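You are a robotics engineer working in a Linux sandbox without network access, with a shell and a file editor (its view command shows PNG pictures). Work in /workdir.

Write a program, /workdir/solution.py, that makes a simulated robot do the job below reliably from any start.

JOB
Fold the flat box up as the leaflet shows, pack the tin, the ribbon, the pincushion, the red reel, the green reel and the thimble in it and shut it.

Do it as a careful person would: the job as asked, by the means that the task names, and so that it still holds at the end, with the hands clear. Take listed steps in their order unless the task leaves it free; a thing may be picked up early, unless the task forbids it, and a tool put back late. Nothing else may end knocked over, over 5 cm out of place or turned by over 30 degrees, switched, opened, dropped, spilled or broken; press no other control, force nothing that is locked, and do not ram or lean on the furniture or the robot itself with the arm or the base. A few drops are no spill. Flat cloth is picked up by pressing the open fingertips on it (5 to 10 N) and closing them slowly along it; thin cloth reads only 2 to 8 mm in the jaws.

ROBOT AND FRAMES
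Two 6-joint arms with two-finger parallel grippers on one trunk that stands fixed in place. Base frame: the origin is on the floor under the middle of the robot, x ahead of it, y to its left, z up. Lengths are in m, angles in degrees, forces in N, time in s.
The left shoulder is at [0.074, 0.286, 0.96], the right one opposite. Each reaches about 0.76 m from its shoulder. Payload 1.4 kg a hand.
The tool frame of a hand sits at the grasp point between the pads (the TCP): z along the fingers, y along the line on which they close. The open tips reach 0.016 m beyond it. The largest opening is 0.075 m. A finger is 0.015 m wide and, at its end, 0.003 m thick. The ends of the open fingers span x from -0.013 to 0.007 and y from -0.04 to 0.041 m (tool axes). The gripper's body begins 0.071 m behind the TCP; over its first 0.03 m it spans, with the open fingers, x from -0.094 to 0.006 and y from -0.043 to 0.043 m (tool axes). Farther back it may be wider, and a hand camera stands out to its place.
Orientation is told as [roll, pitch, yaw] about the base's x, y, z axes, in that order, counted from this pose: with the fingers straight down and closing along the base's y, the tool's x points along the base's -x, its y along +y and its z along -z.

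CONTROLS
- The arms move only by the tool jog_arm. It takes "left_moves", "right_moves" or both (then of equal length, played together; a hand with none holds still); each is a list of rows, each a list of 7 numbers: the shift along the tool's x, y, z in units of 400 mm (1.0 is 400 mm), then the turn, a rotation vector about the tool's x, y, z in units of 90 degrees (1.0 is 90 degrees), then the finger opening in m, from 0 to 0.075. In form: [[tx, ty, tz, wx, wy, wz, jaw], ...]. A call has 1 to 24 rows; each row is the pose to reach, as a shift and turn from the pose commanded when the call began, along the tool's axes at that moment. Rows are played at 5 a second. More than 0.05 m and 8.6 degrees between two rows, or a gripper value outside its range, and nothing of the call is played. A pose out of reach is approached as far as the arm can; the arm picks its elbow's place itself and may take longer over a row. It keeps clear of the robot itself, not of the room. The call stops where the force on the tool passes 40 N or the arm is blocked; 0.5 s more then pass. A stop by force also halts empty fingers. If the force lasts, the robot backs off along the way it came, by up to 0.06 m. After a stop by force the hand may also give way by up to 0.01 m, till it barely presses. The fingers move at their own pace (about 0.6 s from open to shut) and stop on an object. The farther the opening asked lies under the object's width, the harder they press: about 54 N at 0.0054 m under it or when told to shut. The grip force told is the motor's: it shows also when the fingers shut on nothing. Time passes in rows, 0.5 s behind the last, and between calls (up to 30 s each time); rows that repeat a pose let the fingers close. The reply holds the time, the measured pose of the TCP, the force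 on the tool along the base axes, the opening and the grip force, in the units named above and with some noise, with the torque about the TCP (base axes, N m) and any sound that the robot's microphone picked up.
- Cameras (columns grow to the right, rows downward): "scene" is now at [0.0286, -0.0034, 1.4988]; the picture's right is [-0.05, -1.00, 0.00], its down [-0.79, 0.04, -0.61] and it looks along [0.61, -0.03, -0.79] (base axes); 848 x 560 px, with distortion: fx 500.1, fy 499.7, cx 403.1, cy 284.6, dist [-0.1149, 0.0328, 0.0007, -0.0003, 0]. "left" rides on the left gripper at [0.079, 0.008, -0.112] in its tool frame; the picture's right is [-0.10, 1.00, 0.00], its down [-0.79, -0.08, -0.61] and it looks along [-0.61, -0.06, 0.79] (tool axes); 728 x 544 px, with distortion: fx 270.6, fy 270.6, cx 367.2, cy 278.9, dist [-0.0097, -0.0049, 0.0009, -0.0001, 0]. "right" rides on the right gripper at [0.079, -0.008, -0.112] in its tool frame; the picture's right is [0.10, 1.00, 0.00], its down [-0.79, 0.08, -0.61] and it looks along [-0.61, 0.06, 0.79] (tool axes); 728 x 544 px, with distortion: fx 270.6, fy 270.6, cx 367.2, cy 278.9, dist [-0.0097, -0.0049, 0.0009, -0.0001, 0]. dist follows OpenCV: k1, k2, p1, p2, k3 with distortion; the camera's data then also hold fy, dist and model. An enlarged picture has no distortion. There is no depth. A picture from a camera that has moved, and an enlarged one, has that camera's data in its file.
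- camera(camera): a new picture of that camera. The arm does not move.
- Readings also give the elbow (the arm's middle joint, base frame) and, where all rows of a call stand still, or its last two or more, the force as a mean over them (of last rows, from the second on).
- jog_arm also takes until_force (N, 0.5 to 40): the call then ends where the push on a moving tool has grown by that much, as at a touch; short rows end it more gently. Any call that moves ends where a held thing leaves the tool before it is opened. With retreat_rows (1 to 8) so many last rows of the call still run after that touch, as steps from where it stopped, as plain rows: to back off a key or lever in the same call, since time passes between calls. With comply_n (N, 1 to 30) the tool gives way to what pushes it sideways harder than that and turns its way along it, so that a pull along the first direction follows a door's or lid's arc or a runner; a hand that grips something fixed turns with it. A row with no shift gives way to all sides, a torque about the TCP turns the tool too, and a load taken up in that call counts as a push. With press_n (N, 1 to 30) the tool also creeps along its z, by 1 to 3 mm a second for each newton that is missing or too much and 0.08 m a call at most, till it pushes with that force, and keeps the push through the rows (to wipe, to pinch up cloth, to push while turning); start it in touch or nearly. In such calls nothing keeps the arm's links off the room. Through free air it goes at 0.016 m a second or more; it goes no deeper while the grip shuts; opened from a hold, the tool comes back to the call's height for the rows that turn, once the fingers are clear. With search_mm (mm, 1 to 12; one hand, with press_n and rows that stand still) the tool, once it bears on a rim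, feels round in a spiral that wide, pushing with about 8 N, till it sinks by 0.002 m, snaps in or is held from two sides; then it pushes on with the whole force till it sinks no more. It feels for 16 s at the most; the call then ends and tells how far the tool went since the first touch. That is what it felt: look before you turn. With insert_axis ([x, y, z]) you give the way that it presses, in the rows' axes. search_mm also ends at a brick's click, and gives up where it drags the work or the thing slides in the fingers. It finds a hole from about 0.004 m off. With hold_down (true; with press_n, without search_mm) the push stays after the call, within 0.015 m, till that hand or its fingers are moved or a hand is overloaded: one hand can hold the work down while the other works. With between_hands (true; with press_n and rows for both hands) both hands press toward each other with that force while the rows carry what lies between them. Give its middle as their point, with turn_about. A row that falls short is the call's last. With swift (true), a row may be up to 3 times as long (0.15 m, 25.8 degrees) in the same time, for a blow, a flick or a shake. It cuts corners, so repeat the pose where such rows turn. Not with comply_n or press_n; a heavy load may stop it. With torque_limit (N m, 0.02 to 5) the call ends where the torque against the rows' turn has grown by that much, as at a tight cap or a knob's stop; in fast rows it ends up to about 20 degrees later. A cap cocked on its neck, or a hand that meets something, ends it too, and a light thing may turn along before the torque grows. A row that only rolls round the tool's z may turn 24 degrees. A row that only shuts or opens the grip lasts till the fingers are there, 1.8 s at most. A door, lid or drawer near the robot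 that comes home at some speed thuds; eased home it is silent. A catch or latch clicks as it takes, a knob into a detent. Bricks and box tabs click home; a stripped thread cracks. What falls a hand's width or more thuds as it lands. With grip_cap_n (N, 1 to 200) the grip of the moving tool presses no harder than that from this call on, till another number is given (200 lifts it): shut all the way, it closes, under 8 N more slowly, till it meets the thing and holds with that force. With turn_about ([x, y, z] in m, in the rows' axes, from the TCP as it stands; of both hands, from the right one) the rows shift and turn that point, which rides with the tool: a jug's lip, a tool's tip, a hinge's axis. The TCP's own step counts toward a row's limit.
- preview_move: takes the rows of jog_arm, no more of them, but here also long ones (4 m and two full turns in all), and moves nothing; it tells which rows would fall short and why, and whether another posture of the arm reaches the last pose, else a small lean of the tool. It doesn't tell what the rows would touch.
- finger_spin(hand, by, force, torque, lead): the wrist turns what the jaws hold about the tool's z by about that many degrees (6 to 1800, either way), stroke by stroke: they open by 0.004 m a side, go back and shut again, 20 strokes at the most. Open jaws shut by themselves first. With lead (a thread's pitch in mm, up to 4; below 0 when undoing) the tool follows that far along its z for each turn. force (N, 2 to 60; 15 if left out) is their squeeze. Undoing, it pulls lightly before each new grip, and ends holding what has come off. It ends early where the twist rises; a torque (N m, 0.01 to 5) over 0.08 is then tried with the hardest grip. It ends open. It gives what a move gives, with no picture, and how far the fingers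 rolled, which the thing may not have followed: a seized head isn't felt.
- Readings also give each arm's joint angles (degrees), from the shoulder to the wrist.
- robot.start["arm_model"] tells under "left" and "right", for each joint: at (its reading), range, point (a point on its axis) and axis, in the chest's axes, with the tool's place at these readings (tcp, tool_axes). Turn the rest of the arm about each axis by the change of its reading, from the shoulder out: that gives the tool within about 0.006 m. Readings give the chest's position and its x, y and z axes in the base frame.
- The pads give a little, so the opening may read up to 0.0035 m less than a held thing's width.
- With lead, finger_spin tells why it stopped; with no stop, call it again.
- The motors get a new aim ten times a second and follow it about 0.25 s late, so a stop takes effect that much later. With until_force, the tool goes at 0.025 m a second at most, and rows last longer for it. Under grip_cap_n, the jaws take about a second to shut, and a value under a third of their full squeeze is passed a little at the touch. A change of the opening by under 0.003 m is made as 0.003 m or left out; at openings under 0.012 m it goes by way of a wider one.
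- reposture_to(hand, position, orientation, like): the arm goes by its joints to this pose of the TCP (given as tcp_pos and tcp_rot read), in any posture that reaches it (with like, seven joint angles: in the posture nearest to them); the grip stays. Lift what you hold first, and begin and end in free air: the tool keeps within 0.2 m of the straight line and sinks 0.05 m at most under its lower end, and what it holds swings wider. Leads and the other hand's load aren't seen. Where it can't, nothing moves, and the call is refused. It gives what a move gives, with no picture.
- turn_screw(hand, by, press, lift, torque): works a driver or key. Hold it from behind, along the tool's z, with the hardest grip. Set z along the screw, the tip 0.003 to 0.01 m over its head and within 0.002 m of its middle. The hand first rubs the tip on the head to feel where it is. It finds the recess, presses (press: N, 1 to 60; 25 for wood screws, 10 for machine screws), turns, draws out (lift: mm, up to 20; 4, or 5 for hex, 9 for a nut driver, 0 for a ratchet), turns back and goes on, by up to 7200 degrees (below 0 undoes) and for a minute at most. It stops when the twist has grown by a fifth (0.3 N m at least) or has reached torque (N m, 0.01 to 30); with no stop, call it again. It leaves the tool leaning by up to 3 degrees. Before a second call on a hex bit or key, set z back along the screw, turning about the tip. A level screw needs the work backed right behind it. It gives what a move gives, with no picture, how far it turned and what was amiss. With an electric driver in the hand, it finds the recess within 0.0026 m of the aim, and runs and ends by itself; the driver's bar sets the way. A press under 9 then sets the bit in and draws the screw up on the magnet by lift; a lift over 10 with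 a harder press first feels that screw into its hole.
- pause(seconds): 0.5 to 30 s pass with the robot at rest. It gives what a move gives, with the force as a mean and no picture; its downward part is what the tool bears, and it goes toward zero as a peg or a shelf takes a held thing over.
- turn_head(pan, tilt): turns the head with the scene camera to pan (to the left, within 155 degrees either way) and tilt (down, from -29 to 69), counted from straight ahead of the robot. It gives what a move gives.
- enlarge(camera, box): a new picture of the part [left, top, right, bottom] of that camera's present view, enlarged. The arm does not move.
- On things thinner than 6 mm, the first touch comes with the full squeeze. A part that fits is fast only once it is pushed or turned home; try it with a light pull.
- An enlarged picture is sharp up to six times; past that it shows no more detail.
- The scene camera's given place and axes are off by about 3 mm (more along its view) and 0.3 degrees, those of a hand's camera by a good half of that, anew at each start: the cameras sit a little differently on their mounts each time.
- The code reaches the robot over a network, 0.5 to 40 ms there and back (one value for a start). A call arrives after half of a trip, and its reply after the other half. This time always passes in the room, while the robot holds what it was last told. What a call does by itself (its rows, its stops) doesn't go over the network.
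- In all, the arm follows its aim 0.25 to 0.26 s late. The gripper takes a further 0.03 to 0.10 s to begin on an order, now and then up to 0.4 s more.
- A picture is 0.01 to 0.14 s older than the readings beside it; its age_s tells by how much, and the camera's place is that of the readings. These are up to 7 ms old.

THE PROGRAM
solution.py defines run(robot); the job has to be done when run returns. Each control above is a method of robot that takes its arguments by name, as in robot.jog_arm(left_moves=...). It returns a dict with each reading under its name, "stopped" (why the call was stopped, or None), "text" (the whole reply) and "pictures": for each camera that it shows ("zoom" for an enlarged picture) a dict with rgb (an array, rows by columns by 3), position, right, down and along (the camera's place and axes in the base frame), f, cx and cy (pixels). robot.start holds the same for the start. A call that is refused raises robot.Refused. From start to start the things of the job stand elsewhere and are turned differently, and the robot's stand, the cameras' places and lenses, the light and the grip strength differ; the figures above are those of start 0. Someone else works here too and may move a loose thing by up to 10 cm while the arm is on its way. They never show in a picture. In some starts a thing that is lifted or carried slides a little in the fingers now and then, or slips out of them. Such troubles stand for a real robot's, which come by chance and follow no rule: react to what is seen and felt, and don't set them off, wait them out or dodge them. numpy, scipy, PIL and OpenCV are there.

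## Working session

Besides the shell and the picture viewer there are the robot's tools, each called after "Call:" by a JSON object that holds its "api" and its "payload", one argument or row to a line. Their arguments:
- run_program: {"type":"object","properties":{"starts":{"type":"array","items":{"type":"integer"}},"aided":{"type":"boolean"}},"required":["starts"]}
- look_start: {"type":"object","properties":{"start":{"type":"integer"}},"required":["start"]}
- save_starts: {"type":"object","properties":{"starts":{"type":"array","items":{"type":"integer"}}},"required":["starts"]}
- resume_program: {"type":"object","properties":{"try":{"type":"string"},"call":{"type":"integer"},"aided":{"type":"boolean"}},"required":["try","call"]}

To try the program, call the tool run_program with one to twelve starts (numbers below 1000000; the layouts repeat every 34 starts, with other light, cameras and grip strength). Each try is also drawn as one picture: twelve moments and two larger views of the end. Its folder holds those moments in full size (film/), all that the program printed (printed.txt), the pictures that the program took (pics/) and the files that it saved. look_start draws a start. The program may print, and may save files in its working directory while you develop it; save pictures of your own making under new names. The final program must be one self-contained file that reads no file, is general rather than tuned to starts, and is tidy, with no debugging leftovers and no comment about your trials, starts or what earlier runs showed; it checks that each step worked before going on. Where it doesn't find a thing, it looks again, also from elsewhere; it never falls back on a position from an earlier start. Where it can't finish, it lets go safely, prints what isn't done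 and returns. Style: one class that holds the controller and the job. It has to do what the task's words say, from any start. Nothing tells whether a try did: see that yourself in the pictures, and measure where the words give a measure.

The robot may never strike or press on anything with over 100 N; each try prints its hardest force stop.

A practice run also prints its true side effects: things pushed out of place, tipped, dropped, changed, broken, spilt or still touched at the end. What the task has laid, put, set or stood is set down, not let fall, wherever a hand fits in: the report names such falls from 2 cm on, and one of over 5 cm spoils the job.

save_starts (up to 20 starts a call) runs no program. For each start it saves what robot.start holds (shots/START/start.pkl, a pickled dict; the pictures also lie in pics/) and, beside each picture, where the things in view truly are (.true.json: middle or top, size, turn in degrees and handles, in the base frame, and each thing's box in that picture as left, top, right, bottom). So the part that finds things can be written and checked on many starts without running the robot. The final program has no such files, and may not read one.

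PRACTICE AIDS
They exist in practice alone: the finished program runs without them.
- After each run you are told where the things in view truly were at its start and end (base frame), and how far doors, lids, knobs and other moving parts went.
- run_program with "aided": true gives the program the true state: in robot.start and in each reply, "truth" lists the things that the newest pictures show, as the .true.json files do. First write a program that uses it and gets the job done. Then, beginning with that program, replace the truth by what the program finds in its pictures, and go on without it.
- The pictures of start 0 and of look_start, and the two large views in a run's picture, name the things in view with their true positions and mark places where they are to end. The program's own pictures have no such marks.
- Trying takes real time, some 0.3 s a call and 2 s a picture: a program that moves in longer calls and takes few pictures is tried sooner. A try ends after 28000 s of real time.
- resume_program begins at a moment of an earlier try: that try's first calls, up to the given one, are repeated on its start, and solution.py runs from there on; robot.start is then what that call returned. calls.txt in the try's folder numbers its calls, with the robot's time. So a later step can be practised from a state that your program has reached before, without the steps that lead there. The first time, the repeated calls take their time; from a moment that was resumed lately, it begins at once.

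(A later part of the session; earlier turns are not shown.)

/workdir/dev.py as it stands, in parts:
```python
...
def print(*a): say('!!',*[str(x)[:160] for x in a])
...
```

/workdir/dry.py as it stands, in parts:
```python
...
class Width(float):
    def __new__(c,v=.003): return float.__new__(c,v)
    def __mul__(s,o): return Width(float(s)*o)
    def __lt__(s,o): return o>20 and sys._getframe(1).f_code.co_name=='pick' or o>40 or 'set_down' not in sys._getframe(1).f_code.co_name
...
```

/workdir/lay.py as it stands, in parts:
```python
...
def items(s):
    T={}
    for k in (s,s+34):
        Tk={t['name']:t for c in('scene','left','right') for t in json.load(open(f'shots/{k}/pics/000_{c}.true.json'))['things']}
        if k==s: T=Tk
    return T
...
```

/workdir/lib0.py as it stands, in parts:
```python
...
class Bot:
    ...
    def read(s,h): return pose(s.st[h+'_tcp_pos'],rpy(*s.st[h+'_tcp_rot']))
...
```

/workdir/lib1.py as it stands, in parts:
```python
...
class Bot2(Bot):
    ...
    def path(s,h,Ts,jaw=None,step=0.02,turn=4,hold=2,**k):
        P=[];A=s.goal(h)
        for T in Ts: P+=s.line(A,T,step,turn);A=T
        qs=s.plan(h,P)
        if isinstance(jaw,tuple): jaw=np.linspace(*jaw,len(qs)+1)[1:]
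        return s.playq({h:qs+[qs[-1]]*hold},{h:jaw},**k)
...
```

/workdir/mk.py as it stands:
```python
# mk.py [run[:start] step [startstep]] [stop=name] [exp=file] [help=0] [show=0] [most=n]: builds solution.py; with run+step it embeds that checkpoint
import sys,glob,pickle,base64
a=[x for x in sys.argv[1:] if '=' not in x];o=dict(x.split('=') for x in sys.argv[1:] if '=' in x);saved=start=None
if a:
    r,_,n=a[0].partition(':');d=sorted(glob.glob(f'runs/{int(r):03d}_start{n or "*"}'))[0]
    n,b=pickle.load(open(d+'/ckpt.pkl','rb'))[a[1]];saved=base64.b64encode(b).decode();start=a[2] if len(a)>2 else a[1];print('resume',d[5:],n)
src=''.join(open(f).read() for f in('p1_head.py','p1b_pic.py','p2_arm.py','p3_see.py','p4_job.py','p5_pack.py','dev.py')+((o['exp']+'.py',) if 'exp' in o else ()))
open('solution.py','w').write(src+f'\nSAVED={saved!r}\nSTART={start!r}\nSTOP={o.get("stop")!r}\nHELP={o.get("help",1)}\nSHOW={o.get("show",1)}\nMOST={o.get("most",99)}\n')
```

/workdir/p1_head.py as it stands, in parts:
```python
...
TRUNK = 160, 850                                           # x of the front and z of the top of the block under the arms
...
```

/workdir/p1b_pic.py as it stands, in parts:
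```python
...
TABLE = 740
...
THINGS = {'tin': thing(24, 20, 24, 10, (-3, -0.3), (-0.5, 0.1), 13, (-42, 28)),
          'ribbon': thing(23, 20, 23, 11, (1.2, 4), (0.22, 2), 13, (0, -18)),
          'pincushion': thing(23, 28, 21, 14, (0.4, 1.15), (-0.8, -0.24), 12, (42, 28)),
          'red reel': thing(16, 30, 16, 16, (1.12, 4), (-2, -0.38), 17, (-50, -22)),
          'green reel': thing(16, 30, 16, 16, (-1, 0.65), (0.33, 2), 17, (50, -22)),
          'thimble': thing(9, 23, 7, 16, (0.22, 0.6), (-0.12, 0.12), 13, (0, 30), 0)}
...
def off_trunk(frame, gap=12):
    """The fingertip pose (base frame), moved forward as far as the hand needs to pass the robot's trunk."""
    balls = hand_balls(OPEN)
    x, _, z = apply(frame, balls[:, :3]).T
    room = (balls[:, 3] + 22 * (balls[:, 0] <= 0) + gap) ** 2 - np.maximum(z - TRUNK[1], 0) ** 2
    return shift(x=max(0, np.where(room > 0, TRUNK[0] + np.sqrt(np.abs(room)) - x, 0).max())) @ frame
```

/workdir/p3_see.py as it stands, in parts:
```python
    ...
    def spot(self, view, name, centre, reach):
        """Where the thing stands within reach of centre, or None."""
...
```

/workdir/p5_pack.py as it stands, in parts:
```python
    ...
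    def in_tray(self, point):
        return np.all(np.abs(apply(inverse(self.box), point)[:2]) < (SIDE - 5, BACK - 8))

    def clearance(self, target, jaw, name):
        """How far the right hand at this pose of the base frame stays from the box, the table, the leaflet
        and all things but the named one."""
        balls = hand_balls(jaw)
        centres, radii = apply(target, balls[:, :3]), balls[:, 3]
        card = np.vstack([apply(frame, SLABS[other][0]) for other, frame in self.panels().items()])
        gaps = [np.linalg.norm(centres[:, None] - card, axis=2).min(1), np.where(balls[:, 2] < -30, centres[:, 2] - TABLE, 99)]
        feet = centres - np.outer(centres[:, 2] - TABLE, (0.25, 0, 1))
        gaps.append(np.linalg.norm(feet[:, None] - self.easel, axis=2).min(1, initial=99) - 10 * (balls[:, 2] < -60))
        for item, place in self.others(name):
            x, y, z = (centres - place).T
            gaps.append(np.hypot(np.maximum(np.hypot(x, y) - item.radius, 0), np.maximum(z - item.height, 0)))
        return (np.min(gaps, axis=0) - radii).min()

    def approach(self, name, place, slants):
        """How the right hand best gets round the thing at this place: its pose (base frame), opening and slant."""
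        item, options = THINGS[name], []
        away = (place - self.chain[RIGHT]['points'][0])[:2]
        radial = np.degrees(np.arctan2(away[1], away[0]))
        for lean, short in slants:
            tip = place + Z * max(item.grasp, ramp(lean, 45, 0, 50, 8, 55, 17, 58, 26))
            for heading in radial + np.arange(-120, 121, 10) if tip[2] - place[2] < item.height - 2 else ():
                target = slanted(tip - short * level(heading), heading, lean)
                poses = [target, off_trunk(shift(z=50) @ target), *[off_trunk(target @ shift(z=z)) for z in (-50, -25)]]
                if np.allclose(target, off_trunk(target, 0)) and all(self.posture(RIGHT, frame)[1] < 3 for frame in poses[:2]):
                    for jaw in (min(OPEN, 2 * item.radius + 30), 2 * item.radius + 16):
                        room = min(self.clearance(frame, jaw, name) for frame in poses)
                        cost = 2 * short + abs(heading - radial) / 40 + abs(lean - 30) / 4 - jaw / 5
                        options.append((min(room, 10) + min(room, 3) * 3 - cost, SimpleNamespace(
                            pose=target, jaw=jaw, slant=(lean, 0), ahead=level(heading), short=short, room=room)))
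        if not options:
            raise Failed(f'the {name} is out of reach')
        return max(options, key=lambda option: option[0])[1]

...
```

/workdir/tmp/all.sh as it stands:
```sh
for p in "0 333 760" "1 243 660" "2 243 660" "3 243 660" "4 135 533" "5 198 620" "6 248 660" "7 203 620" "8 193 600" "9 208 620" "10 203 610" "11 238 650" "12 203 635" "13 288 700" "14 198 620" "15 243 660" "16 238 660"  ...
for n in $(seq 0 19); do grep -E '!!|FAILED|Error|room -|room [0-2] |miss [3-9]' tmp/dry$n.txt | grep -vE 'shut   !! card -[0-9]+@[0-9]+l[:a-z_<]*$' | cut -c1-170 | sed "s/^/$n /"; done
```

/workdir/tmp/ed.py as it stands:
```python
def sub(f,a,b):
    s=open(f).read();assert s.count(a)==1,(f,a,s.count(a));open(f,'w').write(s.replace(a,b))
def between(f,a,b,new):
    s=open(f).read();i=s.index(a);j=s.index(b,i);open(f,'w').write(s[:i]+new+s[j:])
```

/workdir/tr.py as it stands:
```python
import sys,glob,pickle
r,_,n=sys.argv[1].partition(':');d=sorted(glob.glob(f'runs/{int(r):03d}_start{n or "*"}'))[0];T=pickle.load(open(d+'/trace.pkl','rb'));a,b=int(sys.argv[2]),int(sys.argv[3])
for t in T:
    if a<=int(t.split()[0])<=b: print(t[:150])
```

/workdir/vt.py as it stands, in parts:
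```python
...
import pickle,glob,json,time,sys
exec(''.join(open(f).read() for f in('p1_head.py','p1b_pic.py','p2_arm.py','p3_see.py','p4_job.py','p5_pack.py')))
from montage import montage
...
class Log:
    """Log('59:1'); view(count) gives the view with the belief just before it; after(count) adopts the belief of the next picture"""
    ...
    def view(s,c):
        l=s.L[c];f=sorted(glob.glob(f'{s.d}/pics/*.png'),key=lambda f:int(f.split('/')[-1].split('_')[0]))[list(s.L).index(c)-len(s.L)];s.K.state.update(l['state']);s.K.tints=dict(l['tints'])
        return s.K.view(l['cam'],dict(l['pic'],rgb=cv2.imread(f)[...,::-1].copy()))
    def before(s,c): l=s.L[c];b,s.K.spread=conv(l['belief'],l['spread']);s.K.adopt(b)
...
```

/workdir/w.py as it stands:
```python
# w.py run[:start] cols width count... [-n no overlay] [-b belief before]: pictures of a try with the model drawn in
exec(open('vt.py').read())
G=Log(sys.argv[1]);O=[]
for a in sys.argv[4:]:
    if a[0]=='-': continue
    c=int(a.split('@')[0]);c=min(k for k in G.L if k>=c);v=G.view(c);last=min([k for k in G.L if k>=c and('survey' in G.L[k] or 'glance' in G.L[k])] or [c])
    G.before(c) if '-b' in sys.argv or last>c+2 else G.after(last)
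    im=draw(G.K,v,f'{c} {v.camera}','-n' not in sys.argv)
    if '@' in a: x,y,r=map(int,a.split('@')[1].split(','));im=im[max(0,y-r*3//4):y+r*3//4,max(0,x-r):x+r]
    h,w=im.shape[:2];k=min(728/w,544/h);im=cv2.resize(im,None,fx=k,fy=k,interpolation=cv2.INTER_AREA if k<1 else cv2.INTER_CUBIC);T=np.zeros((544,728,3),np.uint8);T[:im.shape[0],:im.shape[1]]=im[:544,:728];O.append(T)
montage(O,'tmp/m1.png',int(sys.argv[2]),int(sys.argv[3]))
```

```bash
cd /workdir && python3 - <<'E'
import sys;sys.path.insert(0,'tmp')
from ed import *
sub('p5_pack.py',"if np.allclose(target, off_trunk(target, 0)) and all(","if all(")
sub('p5_pack.py','''stays from the box, the table, the leaflet
        and all things''','''stays from the box, the table, the trunk,
        the leaflet and all things''')
sub('p5_pack.py',"""        feet = centres""","""        gaps.append(np.linalg.norm(np.maximum(centres[:, ::2] - TRUNK, 0), axis=1) - 22 * (balls[:, 0] <= 0))
        feet = centres""")
E
cat > tmp/spots.py <<'E'
import sys;exec(open('vt.py').read())
from collections import defaultdict
E=defaultdict(list)
for r in sys.argv[1:]:
    G=Log(r);n=0
    for c,l in G.L.items():
        if l['cam']=='scene' and 'survey' not in l and c>40 and l['pic']['f']>600 and (c+1 not in G.L or 'survey' not in G.L[c+1]) and (c+2 not in G.L or 'survey' not in G.L[c+2]):
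            n+=1
            if n%3!=1: continue
            v=G.view(c);G.before(c);K=G.K
            for t in l['truth']:
                if t['name'] in THINGS and t['centre'][2]<.76 and not K.in_tray(np.multiply(t['centre'],1000)):
                    p=K.spot(v,t['name'],np.array([510,-70,TABLE]),330)
                    if p is None: print(r,c,t['name'],'missed')
                    else: E[t['name']].append((p-np.multiply(t['centre'],1000))[:2])
for n,e in E.items(): e=np.array(e);print(n,len(e),e.mean(0),e.std(0),np.abs(e).max(0))
E
python3 tmp/spots.py 68:68 68:70 68:72 68:83 68:82 68:71 66:3 66:34 66:14
```

```text
tin 23 [ 0.5 -1.4] [1.1 1.1] [4.5 2.9]
ribbon 24 [ 0.8 -1.3] [1.5 1.4] [4.2 4.3]
pincushion 26 [ 0.9 -1.2] [1.  1.3] [2.9 4. ]
red reel 26 [ 1.  -1.5] [1.4 1.1] [3.5 3.7]
green reel 30 [ 1.5 -1. ] [2.  1.2] [5.6 3.7]
thimble 32 [ 2.  -1.7] [2.5 1.5] [5.8 4.7]
```

```bash
cd /workdir; python3 mk.py help=0 most=6 && timeout 560 sh tmp/all.sh
```

```text
0 pack FAILED packing the green reel gr1 gr2 | 2 troubles, 921 calls 28 s
0    way green reel [ 787. -256.] (58, 0) 0 jaw 62 room 0 head -7
0 !! packing the green reel: the fingers hold 3 mm instead of the green reel
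0 FAILED packing the green reel
1   near   !! cplate 3@133r28[180  28 777]:hold<start
1   pack   !! cplate 3@748r28[ 179 -191  859]:pick<stow
2   near   !! cplate 3@159r28[180  28 777]:hold<start
2   pack   !! low 0@748r:pick<stow
2  > making room 0 35
2    way ribbon [737. -75.] (55, 0) 0 jaw 75 room -0 head 18
2    way ribbon [ 540. -105.] (55, 0) 0 jaw 75 room -0 head 12
3   near   !! cplate 3@179r28[180  28 777]:hold<start
3   pack   !! cplate 3@848r28[ 176 -187  864]:pick<stow
3  > making room 0 35
4   room   !! cplate 3@40r28[ 181 -290  851]:pick<succeeds
4   near   !! cplate 3@175r28[180  28 777]:hold<start
4   fw     !! leaf -3@504l:tip_up<start
4   pack   !! cplate 3@824r28[ 178 -256  861]:pick<stow
4  > making room 0 35
5   room   !! cplate 3@40r18[204 -37 833]:pick<succeeds
5   near   !! cplate 3@183r28[180  28 777]:hold<start
5  > making room 0 35
5  > making room 1 59
6   near   !! cplate 3@133r28[180  28 777]:hold<start
6   pack   !! cplate 3@748r28[ 179 -181  859]:pick<stow
7   near   !! cplate 3@183r28[180  28 777]:hold<start
7  > making room 0 35
7  > making room 1 59
8   near   !! cplate 3@133r28[180  28 777]:hold<start
8   pack   !! cplate 4@834r28[ 182 -396  840]:pick<stow
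9   near   !! cplate 3@135r28[180  28 777]:hold<start
9   pack   !! cplate 3@834r28[ 178 -235  861]:pick<stow
10   near   !! cplate 3@133r28[180  28 777]:hold<start
11   near   !! cplate 3@157r28[180  28 777]:hold<start
11   ears   !! item 4@230rred:hold<succeeds
11  > making room 0 35
12   near   !! cplate 3@181r28[180  28 777]:hold<start
12  > making room 0 35
12  > making room 1 59
13  > making room 0 35
14   near   !! cplate 3@199r28[180  28 777]:hold<start
14   pack   !! cplate 2@760r28[ 180 -301  851]:pick<stow
15   near   !! cplate 3@157r28[180  28 777]:hold<start
15   pack   !! leaf -14@746r:pick<stow
15  > making room 0 35
16   room   !! low 9@144r:set_down<shift_thing leaf -13@138r:grip<pick
16   near   !! cplate 3@267r28[180  28 777]:hold<start
16   pack   !! cplate 3@826r28[ 179 -187  860]:pick<stow
16  > making room 0 35
16  > making room 1 59
16  > making room 2 83
17   room   !! leaf 6@66r:grip<pick
17   near   !! cplate 3@181r28[180  28 777]:hold<start
17   pack   !! cplate 3@796r28[ 179 -184  859]:pick<stow leaf -1@826r:pick<stow
17  > making room 0 35
17  > making room 1 59
18   near   !! cplate 3@133r28[180  28 777]:hold<start
18   pack   !! cplate 3@748r28[ 179 -271  860]:pick<stow
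19   near   !! cplate 3@133r28[180  28 777]:hold<start
19   pack   !! cplate 4@858r28[ 179 -244  861]:pick<stow
```

```bash
cd /workdir && sed -i 's/    def __mul__(s,o): return Width(float(s)\*o)/    __array_ufunc__=None\n    def __mul__(s,o): return Width(float(s)*o)/' dry.py && python3 mk.py help=0 most=6 && python3 dry.py 0 edge=333 leaflet=760 -q | tail -3
```

```text
  pack   !! low 0@894r:pick<stow
  shut   !! card -33@996l:together<both
end done gr1 | 0 troubles, 1024 calls 32 s
```

Call:
{"api": "run_program", "payload": {
  "starts": [72,83,69,73],
  "aided": true
}}

```text
start 72: the program ran to its end; ended at 1599 s after 1567 calls; force stops 0; side effects: none; picture: runs/069_start72/film.png
truly, at the start (base frame, m): flat box middle [0.366, 0.056, 0.741], turned 6.0 degrees; tin middle [0.439, -0.204, 0.75], turned -148.0 degrees; flat box inside top [0.366, 0.058, 0.743], turned 6.0 degrees; ribbon middle [0.207, -0.166, 0.75], turned 111.0 degrees; pincushion middle [0.558, -0.152, 0.754], turned 159.0 degrees; red reel middle [0.635, -0.185, 0.755], turned 100.0 degrees; green reel middle [0.348, -0.22, 0.755], turned 179.0 degrees; thimble middle [0.291, -0.164, 0.751], turned 49.0 degrees; flat box left side middle [0.253, 0.044, 0.741], turned to -0.0 degrees (shut 90.0, open 0.0); flat box left front ear middle [0.264, -0.048, 0.741], turned to -0.0 degrees (shut 90.0, open 0.0); flat box front wall middle [0.376, -0.036, 0.741], turned to -0.0 degrees (shut 90.0, open 0.0); flat box left back ear middle [0.243, 0.135, 0.741], turned to 0.0 degrees (shut 90.0, open 0.0); flat box wall top middle [0.38, -0.066, 0.741], turned to -0.0 degrees (shut 90.0, open 0.0); flat box back wall middle [0.355, 0.149, 0.741], turned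 to -0.0 degrees (shut 90.0, open 0.0); flat box inner wall middle [0.383, -0.095, 0.741], turned to -0.0 degrees (shut 90.0, open 0.0); flat box left lid wing middle [0.244, 0.228, 0.741], turned to 0.0 degrees (shut 90.0, open 0.0)
truly, at the end (base frame, m): flat box middle [0.381, 0.101, 0.741], turned -2.0 degrees; flat box inside top [0.381, 0.103, 0.743], turned -2.0 degrees; flat box back wall middle [0.383, 0.169, 0.768], turned to 87.9 degrees (shut 90.0, open 0.0); flat box left lid wing middle [0.302, 0.109, 0.772], turned to 98.4 degrees (shut 90.0, open 0.0); flat box lid middle [0.381, 0.108, 0.791], turned to 95.2 degrees (shut 90.0, open 0.0); flat box left side middle [0.294, 0.104, 0.768], turned to 89.8 degrees (shut 90.0, open 0.0); leaflet middle [0.63, 0.232, 0.873], turned -89.0 degrees
truly, parts that move: flat box left side turns from 90 (shut) to 0 (open) degrees: -0 at the start, -0 to 150.6 on the way, 89.8 at the end; flat box left front ear turns from 90 (shut) to 0 (open) degrees: -0 at the start, -44.3 to 155.1 on the way, 89.6 at the end; flat box front wall turns from 90 (shut) to 0 (open) degrees: -0 at the start, -4.9 to 90.5 on the way, 89.5 at the end; flat box left back ear turns from 90 (shut) to 0 (open) degrees: 0 at the start, -44.2 to 158.3 on the way, 89.7 at the end; flat box wall top turns from 90 (shut) to 0 (open) degrees: -0 at the start, -0.1 to 97.8 on the way, 85.8 at the end; flat box back wall turns from 90 (shut) to 0 (open) degrees: -0 at the start, -0.8 to 90.5 on the way, 87.9 at the end; flat box inner wall turns from 90 (shut) to 0 (open) degrees: -0 at the start, -0 to 108.7 on the way, 93.4 at the end; flat box left lid wing turns from 90 (shut) to 0 (open) degrees: 0 at the start, 0 to 167.7 on the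 way, 98.4 at the end
end done ?top fw1 nw2 rib1 | 0 troubles, 1567 calls 1490 s

start 83: the program ran to its end; ended at 812 s after 864 calls; force stops 0; side effects: none; picture: runs/069_start83/film.png
truly, at the start (base frame, m): flat box middle [0.41, 0.162, 0.741], turned 17.0 degrees; tin middle [0.518, -0.154, 0.75], turned -128.0 degrees; flat box inside top [0.409, 0.163, 0.743], turned 17.0 degrees; ribbon middle [0.695, -0.011, 0.75], turned 114.0 degrees; pincushion middle [0.496, -0.076, 0.754], turned 88.0 degrees; red reel middle [0.392, -0.116, 0.755], turned -73.0 degrees; green reel middle [0.59, 0.017, 0.755], turned -95.0 degrees; thimble middle [0.413, -0.196, 0.751], turned 78.0 degrees; flat box left side middle [0.301, 0.129, 0.741], turned to -0.0 degrees (shut 90.0, open 0.0); flat box left front ear middle [0.328, 0.04, 0.741], turned to -0.0 degrees (shut 90.0, open 0.0); flat box left back ear middle [0.275, 0.218, 0.741], turned to 0.0 degrees (shut 90.0, open 0.0); flat box front wall middle [0.437, 0.072, 0.741], turned to -0.0 degrees (shut 90.0, open 0.0); flat box wall top middle [0.445, 0.044, 0.741], turned to -0.0 degrees (shut 90.0, open 0.0); flat box inner wall middle [0.454, 0.015, 0.741], turned to -0.0 degrees (shut 90.0, open 0.0); flat box back wall middle [0.383, 0.251, 0.741], turned to -0.0 degrees (shut 90.0, open 0.0); flat box left lid wing middle [0.259, 0.309, 0.741], turned to 0.0 degrees (shut 90.0, open 0.0)
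truly, at the end (base frame, m): flat box middle [0.374, 0.213, 0.742], turned -11.0 degrees; tin middle [0.518, -0.154, 0.75], turned -128.0 degrees; flat box inside top [0.375, 0.215, 0.743], turned -11.0 degrees; pincushion middle [0.496, -0.076, 0.754], turned 88.0 degrees; red reel middle [0.392, -0.116, 0.755], turned -73.0 degrees; green reel middle [0.58, -0.026, 0.755], turned -99.0 degrees; thimble middle [0.413, -0.196, 0.751], turned 78.0 degrees; flat box inner wall middle [0.354, 0.108, 0.784], turned to 9.6 degrees (shut 90.0, open 0.0); flat box wall top middle [0.352, 0.098, 0.757], turned to 89.3 degrees (shut 90.0, open 0.0); flat box right front ear middle [0.421, 0.139, 0.771], turned to 86.9 degrees (shut 90.0, open 0.0); flat box front wall middle [0.357, 0.122, 0.747], turned to 12.8 degrees (shut 90.0, open 0.0); flat box lid flap middle [0.424, 0.473, 0.742], turned to 0.9 degrees (shut 90.0, open 0.0); flat box left lid wing middle [0.309, 0.413, 0.742], turned to 1.1 degrees (shut 90.0, open 0.0); flat box left front ear middle [0.305, 0.162, 0.77], turned to 89.3 degrees (shut 90.0, open 0.0); flat box lid middle [0.408, 0.392, 0.741], turned to 0.0 degrees (shut 90.0, open 0.0); flat box right side middle [0.462, 0.197, 0.768], turned to 84.9 degrees (shut 90.0, open 0.0)
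truly, parts that move: flat box left side turns from 90 (shut) to 0 (open) degrees: -0 at the start, -0 to 158.6 on the way, 86.7 at the end; flat box left front ear turns from 90 (shut) to 0 (open) degrees: -0 at the start, -70.8 to 155.2 on the way, 89.3 at the end; flat box left back ear turns from 90 (shut) to 0 (open) degrees: 0 at the start, -70.7 to 157.7 on the way, 73.3 at the end; flat box front wall turns from 90 (shut) to 0 (open) degrees: -0 at the start, -5.5 to 90.5 on the way, 12.8 at the end; flat box wall top turns from 90 (shut) to 0 (open) degrees: -0 at the start, -0.1 to 155.6 on the way, 89.3 at the end; flat box inner wall turns from 90 (shut) to 0 (open) degrees: -0 at the start, -4.1 to 37.1 on the way, 9.6 at the end; flat box back wall turns from 90 (shut) to 0 (open) degrees: -0 at the start, -1.5 to 13.7 on the way, -0 at the end; flat box left lid wing turns from 90 (shut) to 0 (open) degrees: 0 at the start, 0 to 1.3 on the way, 1.1 at the end
front FAILED folding the front wall did not work fw1 fw2 ?top,inn fw3 ?top,inn ?top,inn | 5 troubles, 864 calls 837 s

start 69: the program ran to its end; ended at 1407 s after 1410 calls; force stops 0; side effects: none; picture: runs/069_start69/film.png
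truly, at the start (base frame, m): flat box middle [0.425, 0.167, 0.741], turned -37.0 degrees; tin middle [0.568, -0.176, 0.75], turned 92.0 degrees; flat box inside top [0.426, 0.169, 0.743], turned -37.0 degrees; ribbon middle [0.633, -0.098, 0.75], turned 79.0 degrees; pincushion middle [0.293, -0.07, 0.754], turned 151.0 degrees; red reel middle [0.405, -0.065, 0.755], turned -73.0 degrees; green reel middle [0.385, -0.132, 0.755], turned 95.0 degrees; thimble middle [0.526, -0.234, 0.751], turned -91.0 degrees; flat box front wall middle [0.369, 0.093, 0.741], turned to -0.0 degrees (shut 90.0, open 0.0); flat box left side middle [0.334, 0.235, 0.741], turned to -0.0 degrees (shut 90.0, open 0.0); flat box left front ear middle [0.279, 0.161, 0.741], turned to -0.0 degrees (shut 90.0, open 0.0); flat box wall top middle [0.351, 0.069, 0.741], turned to -0.0 degrees (shut 90.0, open 0.0); flat box inner wall middle [0.333, 0.045, 0.741], turned to -0.0 degrees (shut 90.0, open 0.0); flat box back wall middle [0.48, 0.242, 0.741], turned to -0.0 degrees (shut 90.0, open 0.0); flat box left back ear middle [0.39, 0.309, 0.741], turned to 0.0 degrees (shut 90.0, open 0.0); flat box right side middle [0.515, 0.099, 0.741], turned to -0.0 degrees (shut 90.0, open 0.0)
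truly, at the end (base frame, m): flat box middle [0.38, 0.102, 0.741], turned -1.0 degrees; flat box inside top [0.38, 0.104, 0.743], turned -1.0 degrees; flat box back wall middle [0.381, 0.17, 0.768], turned to 87.8 degrees (shut 90.0, open 0.0); flat box left lid wing middle [0.301, 0.108, 0.772], turned to 97.2 degrees (shut 90.0, open 0.0); flat box lid middle [0.381, 0.109, 0.791], turned to 95.2 degrees (shut 90.0, open 0.0); flat box left side middle [0.294, 0.103, 0.768], turned to 89.8 degrees (shut 90.0, open 0.0)
truly, parts that move: flat box front wall turns from 90 (shut) to 0 (open) degrees: -0 at the start, -4.2 to 90.5 on the way, 89.5 at the end; flat box left side turns from 90 (shut) to 0 (open) degrees: -0 at the start, -0 to 148.9 on the way, 89.8 at the end; flat box left front ear turns from 90 (shut) to 0 (open) degrees: -0 at the start, -36 to 155.3 on the way, 89.6 at the end; flat box wall top turns from 90 (shut) to 0 (open) degrees: -0 at the start, -0.1 to 97.2 on the way, 85.6 at the end; flat box inner wall turns from 90 (shut) to 0 (open) degrees: -0 at the start, -0 to 107.6 on the way, 93.6 at the end; flat box back wall turns from 90 (shut) to 0 (open) degrees: -0 at the start, -0.7 to 90.5 on the way, 87.8 at the end; flat box left back ear turns from 90 (shut) to 0 (open) degrees: 0 at the start, -36 to 157.7 on the way, 89.6 at the end; flat box right side turns from 90 (shut) to 0 (open) degrees: -0 at the start, -0 to 145.3 on the way, 89.1 at the end
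end done ns2 | 2 troubles, 1410 calls 1336 s

start 73: the program ran to its end; ended at 1130 s after 1172 calls; force stops 0; side effects: none; picture: runs/069_start73/film.png
truly, at the start (base frame, m): flat box middle [0.407, 0.174, 0.741], turned -27.0 degrees; tin middle [0.518, -0.027, 0.75], turned 178.0 degrees; flat box inside top [0.408, 0.176, 0.743], turned -27.0 degrees; ribbon middle [0.457, -0.161, 0.75], turned -120.0 degrees; pincushion middle [0.581, -0.177, 0.754], turned -148.0 degrees; red reel middle [0.406, -0.065, 0.755], turned -112.0 degrees; green reel middle [0.248, -0.098, 0.755], turned 84.0 degrees; thimble middle [0.252, -0.012, 0.751], turned 19.0 degrees; flat box left front ear middle [0.264, 0.144, 0.741], turned to -0.0 degrees (shut 90.0, open 0.0); flat box left side middle [0.307, 0.226, 0.741], turned to -0.0 degrees (shut 90.0, open 0.0); flat box front wall middle [0.364, 0.091, 0.741], turned to -0.0 degrees (shut 90.0, open 0.0); flat box wall top middle [0.35, 0.065, 0.741], turned to -0.0 degrees (shut 90.0, open 0.0); flat box inner wall middle [0.337, 0.039, 0.741], turned to -0.0 degrees (shut 90.0, open 0.0); flat box left back ear middle [0.349, 0.308, 0.741], turned to 0.0 degrees (shut 90.0, open 0.0); flat box back wall middle [0.45, 0.257, 0.741], turned to -0.0 degrees (shut 90.0, open 0.0); flat box right front ear middle [0.465, 0.04, 0.741], turned to -0.0 degrees (shut 90.0, open 0.0)
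truly, at the end (base frame, m): flat box middle [0.387, 0.102, 0.742], turned -1.0 degrees; tin middle [0.51, -0.068, 0.75], turned 175.0 degrees; flat box inside top [0.387, 0.104, 0.743], turned -1.0 degrees; ribbon middle [0.457, -0.161, 0.75], turned -120.0 degrees; pincushion middle [0.581, -0.177, 0.754], turned -148.0 degrees; red reel middle [0.406, -0.065, 0.755], turned -112.0 degrees; green reel middle [0.248, -0.098, 0.755], turned 84.0 degrees; thimble middle [0.311, -0.067, 0.751], turned -4.0 degrees; flat box wall top middle [0.386, 0.039, 0.795], turned to 87.1 degrees (shut 90.0, open 0.0); flat box lid flap middle [0.394, 0.367, 0.742], turned to 0.2 degrees (shut 90.0, open 0.0); flat box left lid wing middle [0.297, 0.289, 0.756], turned to 47.5 degrees (shut 90.0, open 0.0); flat box front wall middle [0.386, 0.035, 0.768], turned to 89.5 degrees (shut 90.0, open 0.0); flat box inner wall middle [0.386, 0.043, 0.769], turned to 92.1 degrees (shut 90.0, open 0.0); flat box lid middle [0.392, 0.283, 0.741], turned to 0.0 degrees (shut 90.0, open 0.0); flat box left front ear middle [0.328, 0.04, 0.768], turned to 89.6 degrees (shut 90.0, open 0.0); flat box right lid wing middle [0.47, 0.284, 0.761], turned to 101.1 degrees (shut 90.0, open 0.0)
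truly, parts that move: flat box left front ear turns from 90 (shut) to 0 (open) degrees: -0 at the start, -65.8 to 155.1 on the way, 89.6 at the end; flat box left side turns from 90 (shut) to 0 (open) degrees: -0 at the start, -0 to 157 on the way, 89.2 at the end; flat box front wall turns from 90 (shut) to 0 (open) degrees: -0 at the start, -4.2 to 90.5 on the way, 89.5 at the end; flat box wall top turns from 90 (shut) to 0 (open) degrees: -0 at the start, -0.1 to 98.3 on the way, 87.1 at the end; flat box inner wall turns from 90 (shut) to 0 (open) degrees: -0 at the start, -0 to 104.9 on the way, 92.1 at the end; flat box left back ear turns from 90 (shut) to 0 (open) degrees: 0 at the start, -65.7 to 157.9 on the way, 90 at the end; flat box back wall turns from 90 (shut) to 0 (open) degrees: -0 at the start, -0.9 to 12.1 on the way, -0 at the end; flat box right front ear turns from 90 (shut) to 0 (open) degrees: -0 at the start, -21.8 to 148.6 on the way, 89.6 at the end
nw FAILED folding the near wing mr1 nw2 nw3 nw4 nw5 nw6 | 0 troubles, 1172 calls 1111 s
```

```bash
cd /workdir; awk '/^# front/{f=1} f' runs/069_start83/dev.txt | cut -c1-190 | head -24; echo; awk '/^# nw/{f=1} f' runs/069_start73/dev.txt | cut -c1-170 | grep -v ' g ' | head -40
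```

```text
# front 536 t530
 > folding the front wall 0 536
  541 g l [-0.3 -0.7 -0. ] off(-3,-1,2 y0.3)
   562 up r(-44,-85,83.4) e(1,7,6) w44.4 f(-4,-6,0) nbe=93 fro=89 top=6 inn=5 box(-1,0,3 y3 t1)
   567 over r(-44,-54,43.3) e(1,-3,-4) w64.2 f(-2,-6,6) nbe=93 fro=90 top=70 inn=20 box(-1,0,1 y3 t0)
   584 down r(-38,-56,22.5) e(7,6,3) w50.5 f(2,8,-2) fro=89 top=97 inn=34 box(5,-9,2 y2 t0)
   stopped stopped in row 3 (right hand): the held thing left the tool; the commanded pose is now the measured one 586
   restate r(-41,-58,20.4) e(0,-0,-0) w50.1 f(1,-1,0)
!! folding the front wall: the arm was stopped: stopped in row 3 (right hand): the held thing left the tool; the commanded pose is now the measured one
  596 S (374,218,1.7) off(-4,-0,2 y0.3) fro=50/51 top=47/56 inn=27/16 c [0, 0, 0]
 > folding the front wall 1 596
 > placing the box 0 596
  601 g l [ 0.7  1.2 -0. ] off(-3,1,2 y0.4)
  624 S (395,228,-0.1) off(-3,0,2 y0.1) top=48/56 inn=24/16 c [0, 0, 0]
  629 g l [ 0.5 -1.1 -0. ] off(-3,-1,2 y0.2)
   652 up r(-45,-79,87.7) e(-0,12,11) w44.9 f(-4,-5,1) top=56 inn=16 box(-4,-2,2 y0 t0)
   657 over r(-41,-62,68.5) e(4,-11,21) w63.6 f(-3,-11,18) top=99 inn=15 box(-4,-2,1 y0 t0)
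   674 down r(-43,-55,16.2) e(2,7,-3) w51.2 f(4,6,-1) ns=85 fro=16 top=60 nfe=71 inn=17 box(-11,40,2 y0 t0)
   679 squeezed r(-37,-41,49.6) e(8,21,31) w4.0 f(-1,1,5) ns=51 fro=77 top=13 nfe=81 inn=-4 box(-6,39,2 y0 t0)
!! folding the front wall: the rolled wall is 4 mm thick
  692 S (383,284,-4.1) off(-4,-1,2 y0.1) fro=28/29 top=51/41 inn=-3/8 c [0, 0, 0]
 > folding the front wall 2 692
 > placing the box 0 692
  697 g l [ 0.9  1.2 -0. ] off(-3,0,2 y0.1)

# nw 793 t780
 > folding the near wing 0 793
   826 tipped r(-32,-63,94.6) e(4,0,3) w8.4 f(3,3,-1) nw=46 box(-28,2,64 y0 t46)
  847 S (381,107,1.3) off(-2,1,2 y-0.3) nw=24/23 c [0, 0, 0]
 > folding the near wing 1 847
   891 over l(4,212,25.3) e(43,9,7) w31.2 f(-3,1,1) nw=69 box(-3,3,2 y-2 t0)
  906 S (379,108,-0.6) off(-2,1,2 y-0.4) top=83/88 nw=53/52 c [0, 0, 0]
 > folding the near wing 2 906
   950 over l(-3,207,23.7) e(35,4,5) w28.8 f(-3,0,2) nw=77 box(-1,1,2 y-1 t0)
  965 S (379,108,-1.3) off(-1,1,2 y-0.7) top=81/88 nw=60/60 c [0, 0, 0]
 > folding the near wing 3 965
   1009 over l(-10,212,22.0) e(29,9,4) w31.2 f(-3,0,2) nw=88 box(-1,1,2 y-0 t0)
  1024 S (378,108,-1.3) off(-1,1,2 y-0.7) top=80/88 nw=69/69 c [0, 0, 0]
 > folding the near wing 4 1024
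   1068 over l(14,200,20.8) e(51,-3,9) w30.8 f(-3,-1,1) nw=88 nbe=90 box(-4,1,2 y-6 t0)
  1083 S (374,110,-5.7) off(-1,1,2 y-0.3) top=76/88 nw=69/69 c [0, 0, 0]
 > folding the near wing 5 1083
 > placing the box 0 1083
  1113 S (388,100,0.2) off(-2,2,2 y-0.2) top=76/87 c [0, 0, 0]
   1157 over l(15,206,17.4) e(52,3,6) w30.0 f(-4,0,2) nw=58 nbe=90 box(-0,1,2 y-1 t0)
  1172 S (389,101,-1.1) off(-2,0,2 y0.1) top=76/87 nw=48/48 c [0, 0, 0]
 > folding the near wing 6 1172
FAILED folding the near wing
```

```bash
cd /workdir && for s in 72 69 73; do awk '/^# front/{f=1} /^# fw/{f=0} f' runs/069_start$s/dev.txt | cut -c1-170| grep -E 'up|over|down|squeezed|heard|!!'; done; for s in 72 69; do awk '/^# fw/{f=1} /^# flap/{f=0} f' runs/069_start$s/dev.txt | cut -c1-150 | grep -E 'tipped|over| S |!!'; echo; done
```

```text
   582 up r(-42,-83,88.2) e(3,9,11) w45.3 f(-4,-5,0) inn=5 top=6 fro=88 box(-1,1,4 y4 t2)
   587 over r(-42,-54,45.5) e(3,-3,-2) w64.0 f(-1,-3,5) inn=17 top=69 fro=90 box(-1,-0,3 y4 t1)
   604 down r(-41,-61,20.0) e(4,1,1) w49.6 f(3,9,-3) inn=36 top=96 fro=88 ffe=90 box(-1,-15,5 y2 t1)
   609 squeezed r(-44,-64,18.0) e(1,-2,-1) w8.3 f(1,4,-1) ffe=90 box(-0,1,3 y0 t1)
   688 squeezed r(-25,-60,21.1) e(-0,-0,-1) w8.5 f(-1,-3,3) top=75 box(-3,4,2 y-0 t0)
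   heard click, click 711
   608 up r(-43,-81,86.1) e(2,11,9) w44.8 f(-3,-5,1) nbe=98 fro=89 top=6 inn=5 box(2,7,4 y7 t2)
   613 over r(-45,-56,37.0) e(-0,-5,-11) w64.7 f(-4,-4,4) nbe=97 fro=89 top=87 inn=13 box(1,6,2 y6 t1)
   630 down r(-39,-60,19.8) e(6,2,1) w49.0 f(4,8,-1) fro=88 top=96 inn=37 box(14,-11,14 y3 t7)
   635 squeezed r(-45,-62,17.3) e(-0,0,-2) w8.4 f(0,1,-0) box(11,2,14 y-1 t7)
   heard click, click 660
   596 up r(-42,-83,85.4) e(3,9,8) w44.8 f(-4,-6,0) fro=90 top=6 inn=5 box(4,-0,3 y3 t1)
   601 over r(-43,-55,43.6) e(2,-4,-4) w64.4 f(-2,-5,5) fro=90 top=70 inn=19 box(4,-0,1 y3 t0)
   618 down r(-40,-58,21.9) e(5,4,3) w48.8 f(4,10,-2) fro=88 top=97 inn=36 ffe=90 box(11,-11,14 y1 t5)
   623 squeezed r(-46,-64,17.2) e(-1,-2,-2) w8.4 f(-0,-1,0) ns=89 ffe=90 box(7,1,8 y0 t2)
   heard click, click 646
  743 S (386,104,0.9) off(-2,1,2 y0.1) c [0, 0, 0]
   772 tipped r(15,-64,104.4) e(1,-1,1) w8.8 f(-7,-6,0) fw=38 box(20,-1,57 y0 t38)
  793 S (384,106,1.4) off(-1,1,2 y-0.4) fw=18/nan c [0, 0, 0]
  821 S (350,101,0.2) off(-0,0,2 y-0.2) c [0, 0, 0]
   863 over l(36,203,13.5) e(-2,-0,-5) w31.5 f(-1,-0,4) fw=172 box(1,1,2 y-0 t0)
  876 S (350,101,0.2) off(-0,0,2 y-0.2) fw=103/nan c [0, 0, 0]
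  904 S (388,102,0.0) off(-2,1,2 y-0.0) c [0, 0, 0]
   931 tipped r(-35,-64,91.3) e(1,-1,-1) w8.6 f(2,3,-1) nw=46 box(-28,-1,64 y-0 t47)
  952 S (389,106,0.6) off(-1,1,2 y0.4) nw=24/23 c [0, 0, 0]
   996 over l(-16,207,24.8) e(23,4,7) w29.0 f(-2,0,2) nw=66 box(-0,1,2 y1 t0)
  1011 S (389,106,0.6) off(-1,1,2 y0.4) top=82/86 nw=53/53 c [0, 0, 0]
   1051 over l(-28,208,18.7) e(10,5,1) w31.4 f(-4,0,2) nw=167 box(-1,2,2 y-0 t0)
  1066 S (389,108,0.3) off(-1,0,2 y-0.3) top=81/86 nw=99/99 c [0, 0, 0]

  692 S (386,107,0.7) off(-2,2,2 y0.3) c [0, 0, 0]
   721 tipped r(15,-65,103.7) e(1,-2,0) w8.7 f(-6,-6,-2) fw=37 box(20,1,58 y0 t39)
  742 S (386,108,0.7) off(-2,1,2 y0.3) fw=18/nan c [0, 0, 0]
   784 over l(39,204,14.5) e(0,1,-4) w29.1 f(0,-1,3) fw=169 box(-1,2,2 y0 t0)
  797 S (386,108,0.7) off(-2,1,2 y0.3) fw=101/nan c [0, 0, 0]
   826 tipped r(-34,-63,95.0) e(3,-0,3) w8.7 f(2,3,-1) nw=46 box(-30,3,65 y0 t46)
  847 S (380,111,1.7) off(-2,2,2 y0.3) nw=24/23 c [0, 0, 0]
   889 over l(-22,204,23.2) e(16,1,5) w31.4 f(-4,-0,3) nw=164 box(-0,-0,2 y-1 t0)
  904 S (380,111,1.0) off(-1,1,2 y0.0) nw=98/98 c [0, 0, 0]
```

```bash
cd /workdir && python3 tr.py 69:73 876 890 | cut -c1-120; echo; python3 tr.py 69:73 1142 1156 | cut -c1-120;echo; python3 tr.py 69:69 874 888 | cut -c1-120; echo;python3 tr.py 69:72 981 995 | cut -c1-120; echo; python3 tr.py 69:69 769 783 | cut -c1-120; python3 w.py 69:73 2 700 891 1157 -n >/dev/null
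```

```text
877 j l(-87,202,33.1) e(-28,-1,-2) w44.4 f(-14,1,6) q[-13 15 137 35 64 -97]
879 j l(21,217,52.2) e(76,14,19) w34.4 f(-3,1,0) q[-12 17 130 22 64 -97]
881 j l(3,214,39.2) e(51,11,9) w31.2 f(-4,-1,1) q[-12 19 130 25 64 -97]
883 j l(1,213,31.8) e(44,10,7) w31.2 f(-4,0,1) q[-12 21 130 25 64 -97]
885 j l(3,213,25.0) e(42,10,7) w31.2 f(-4,-0,0) q[-11 23 129 24 64 -97]
887 j l(3,212,25.0) e(42,9,7) w31.2 f(-3,-0,1) q[-11 23 129 24 64 -97]
889 j l(4,212,25.1) e(42,9,7) w31.2 f(-4,0,1) q[-11 23 129 24 64 -97]
890 p 

1143 j l(14,210,51.5) e(73,7,17) w43.2 f(-4,-1,0) q[ -11  17 132  18  61 -100]
1145 j l(3,207,41.4) e(57,4,8) w34.4 f(-4,-1,2) q[-10 20 129 24 62 -98]
1147 j l(8,207,38.1) e(56,4,8) w30.0 f(-4,-1,1) q[-10 21 128 24 62 -98]
1149 j l(10,206,32.7) e(53,3,8) w30.0 f(-4,1,2) q[-10 23 127 23 62 -98]
1151 j l(14,207,17.5) e(50,4,6) w30.0 f(-4,-0,1) q[-10 27 125 22 62 -98]
1153 j l(15,206,17.3) e(51,3,6) w30.0 f(-3,0,1) q[-10 27 125 22 62 -98]
1155 j l(15,206,17.3) e(51,3,6) w30.0 f(-3,0,1) q[-10 27 125 22 62 -98]
1156 p 

875 j l(-80,204,35.3) e(-21,1,1) w44.5 f(-11,1,5) q[ -11  13 139  33  67 -103]
877 j l(-40,204,38.0) e(15,1,4) w34.2 f(-7,-1,1) q[ -10  16 134  30  66 -103]
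879 j l(-28,205,34.4) e(21,2,4) w31.4 f(-6,-2,3) q[ -10  17 133  28  66 -103]
881 j l(-25,205,30.2) e(18,2,5) w31.4 f(-4,-0,2) q[ -10  19 132  28  66 -103]
883 j l(-22,205,23.4) e(16,2,5) w31.4 f(-4,-1,3) q[ -10  21 131  27  66 -102]
885 j l(-22,204,23.3) e(16,1,5) w31.4 f(-4,-0,4) q[ -10  21 131  27  66 -102]
887 j l(-22,204,23.2) e(16,1,5) w31.4 f(-4,0,2) q[ -10  21 131  27  66 -102]
888 p 

982 j l(-71,205,40.8) e(-12,2,6) w43.8 f(-8,-1,4) q[ -9  16 133  36  68 -101]
984 j l(-10,209,46.9) e(45,6,13) w34.9 f(-3,-0,0) q[ -8  19 128  29  67 -101]
986 j l(-20,207,37.3) e(28,4,7) w29.0 f(-4,0,1) q[ -8  21 127  31  67 -101]
988 j l(-19,207,32.0) e(24,4,7) w29.0 f(-4,-0,1) q[ -8  23 126  31  67 -101]
990 j l(-17,208,24.8) e(22,5,7) w29.0 f(-4,-0,2) q[ -8  25 126  30  67 -101]
992 j l(-16,207,24.8) e(22,4,7) w29.0 f(-3,0,1) q[ -8  25 126  30  67 -101]
994 j l(-16,207,24.9) e(22,4,7) w29.0 f(-4,0,2) q[ -8  25 126  30  67 -101]
995 p 

770 j l(72,204,37.8) e(13,1,3) w43.7 f(7,1,1) q[ -6  38  99  45  67 -101]
772 j l(59,204,35.2) e(5,1,2) w34.7 f(6,1,0) q[ -6  35 104  41  67 -101]
774 j l(47,204,29.1) e(-2,1,-1) w29.1 f(6,1,1) q[ -7  35 107  40  67 -102]
776 j l(42,204,22.6) e(-1,1,-3) w29.1 f(6,-0,1) q[ -7  35 109  39  67 -102]
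778 j l(38,203,14.7) e(-0,0,-4) w29.1 f(3,0,5) q[ -7  35 111  36  67 -102]
780 j l(38,203,14.5) e(-0,0,-4) w29.1 f(-0,-0,4) q[ -7  35 111  36  67 -102]
782 j l(39,204,14.6) e(0,1,-4) w29.1 f(-0,-1,4) q[ -7  35 111  36  67 -102]
783 p 
```

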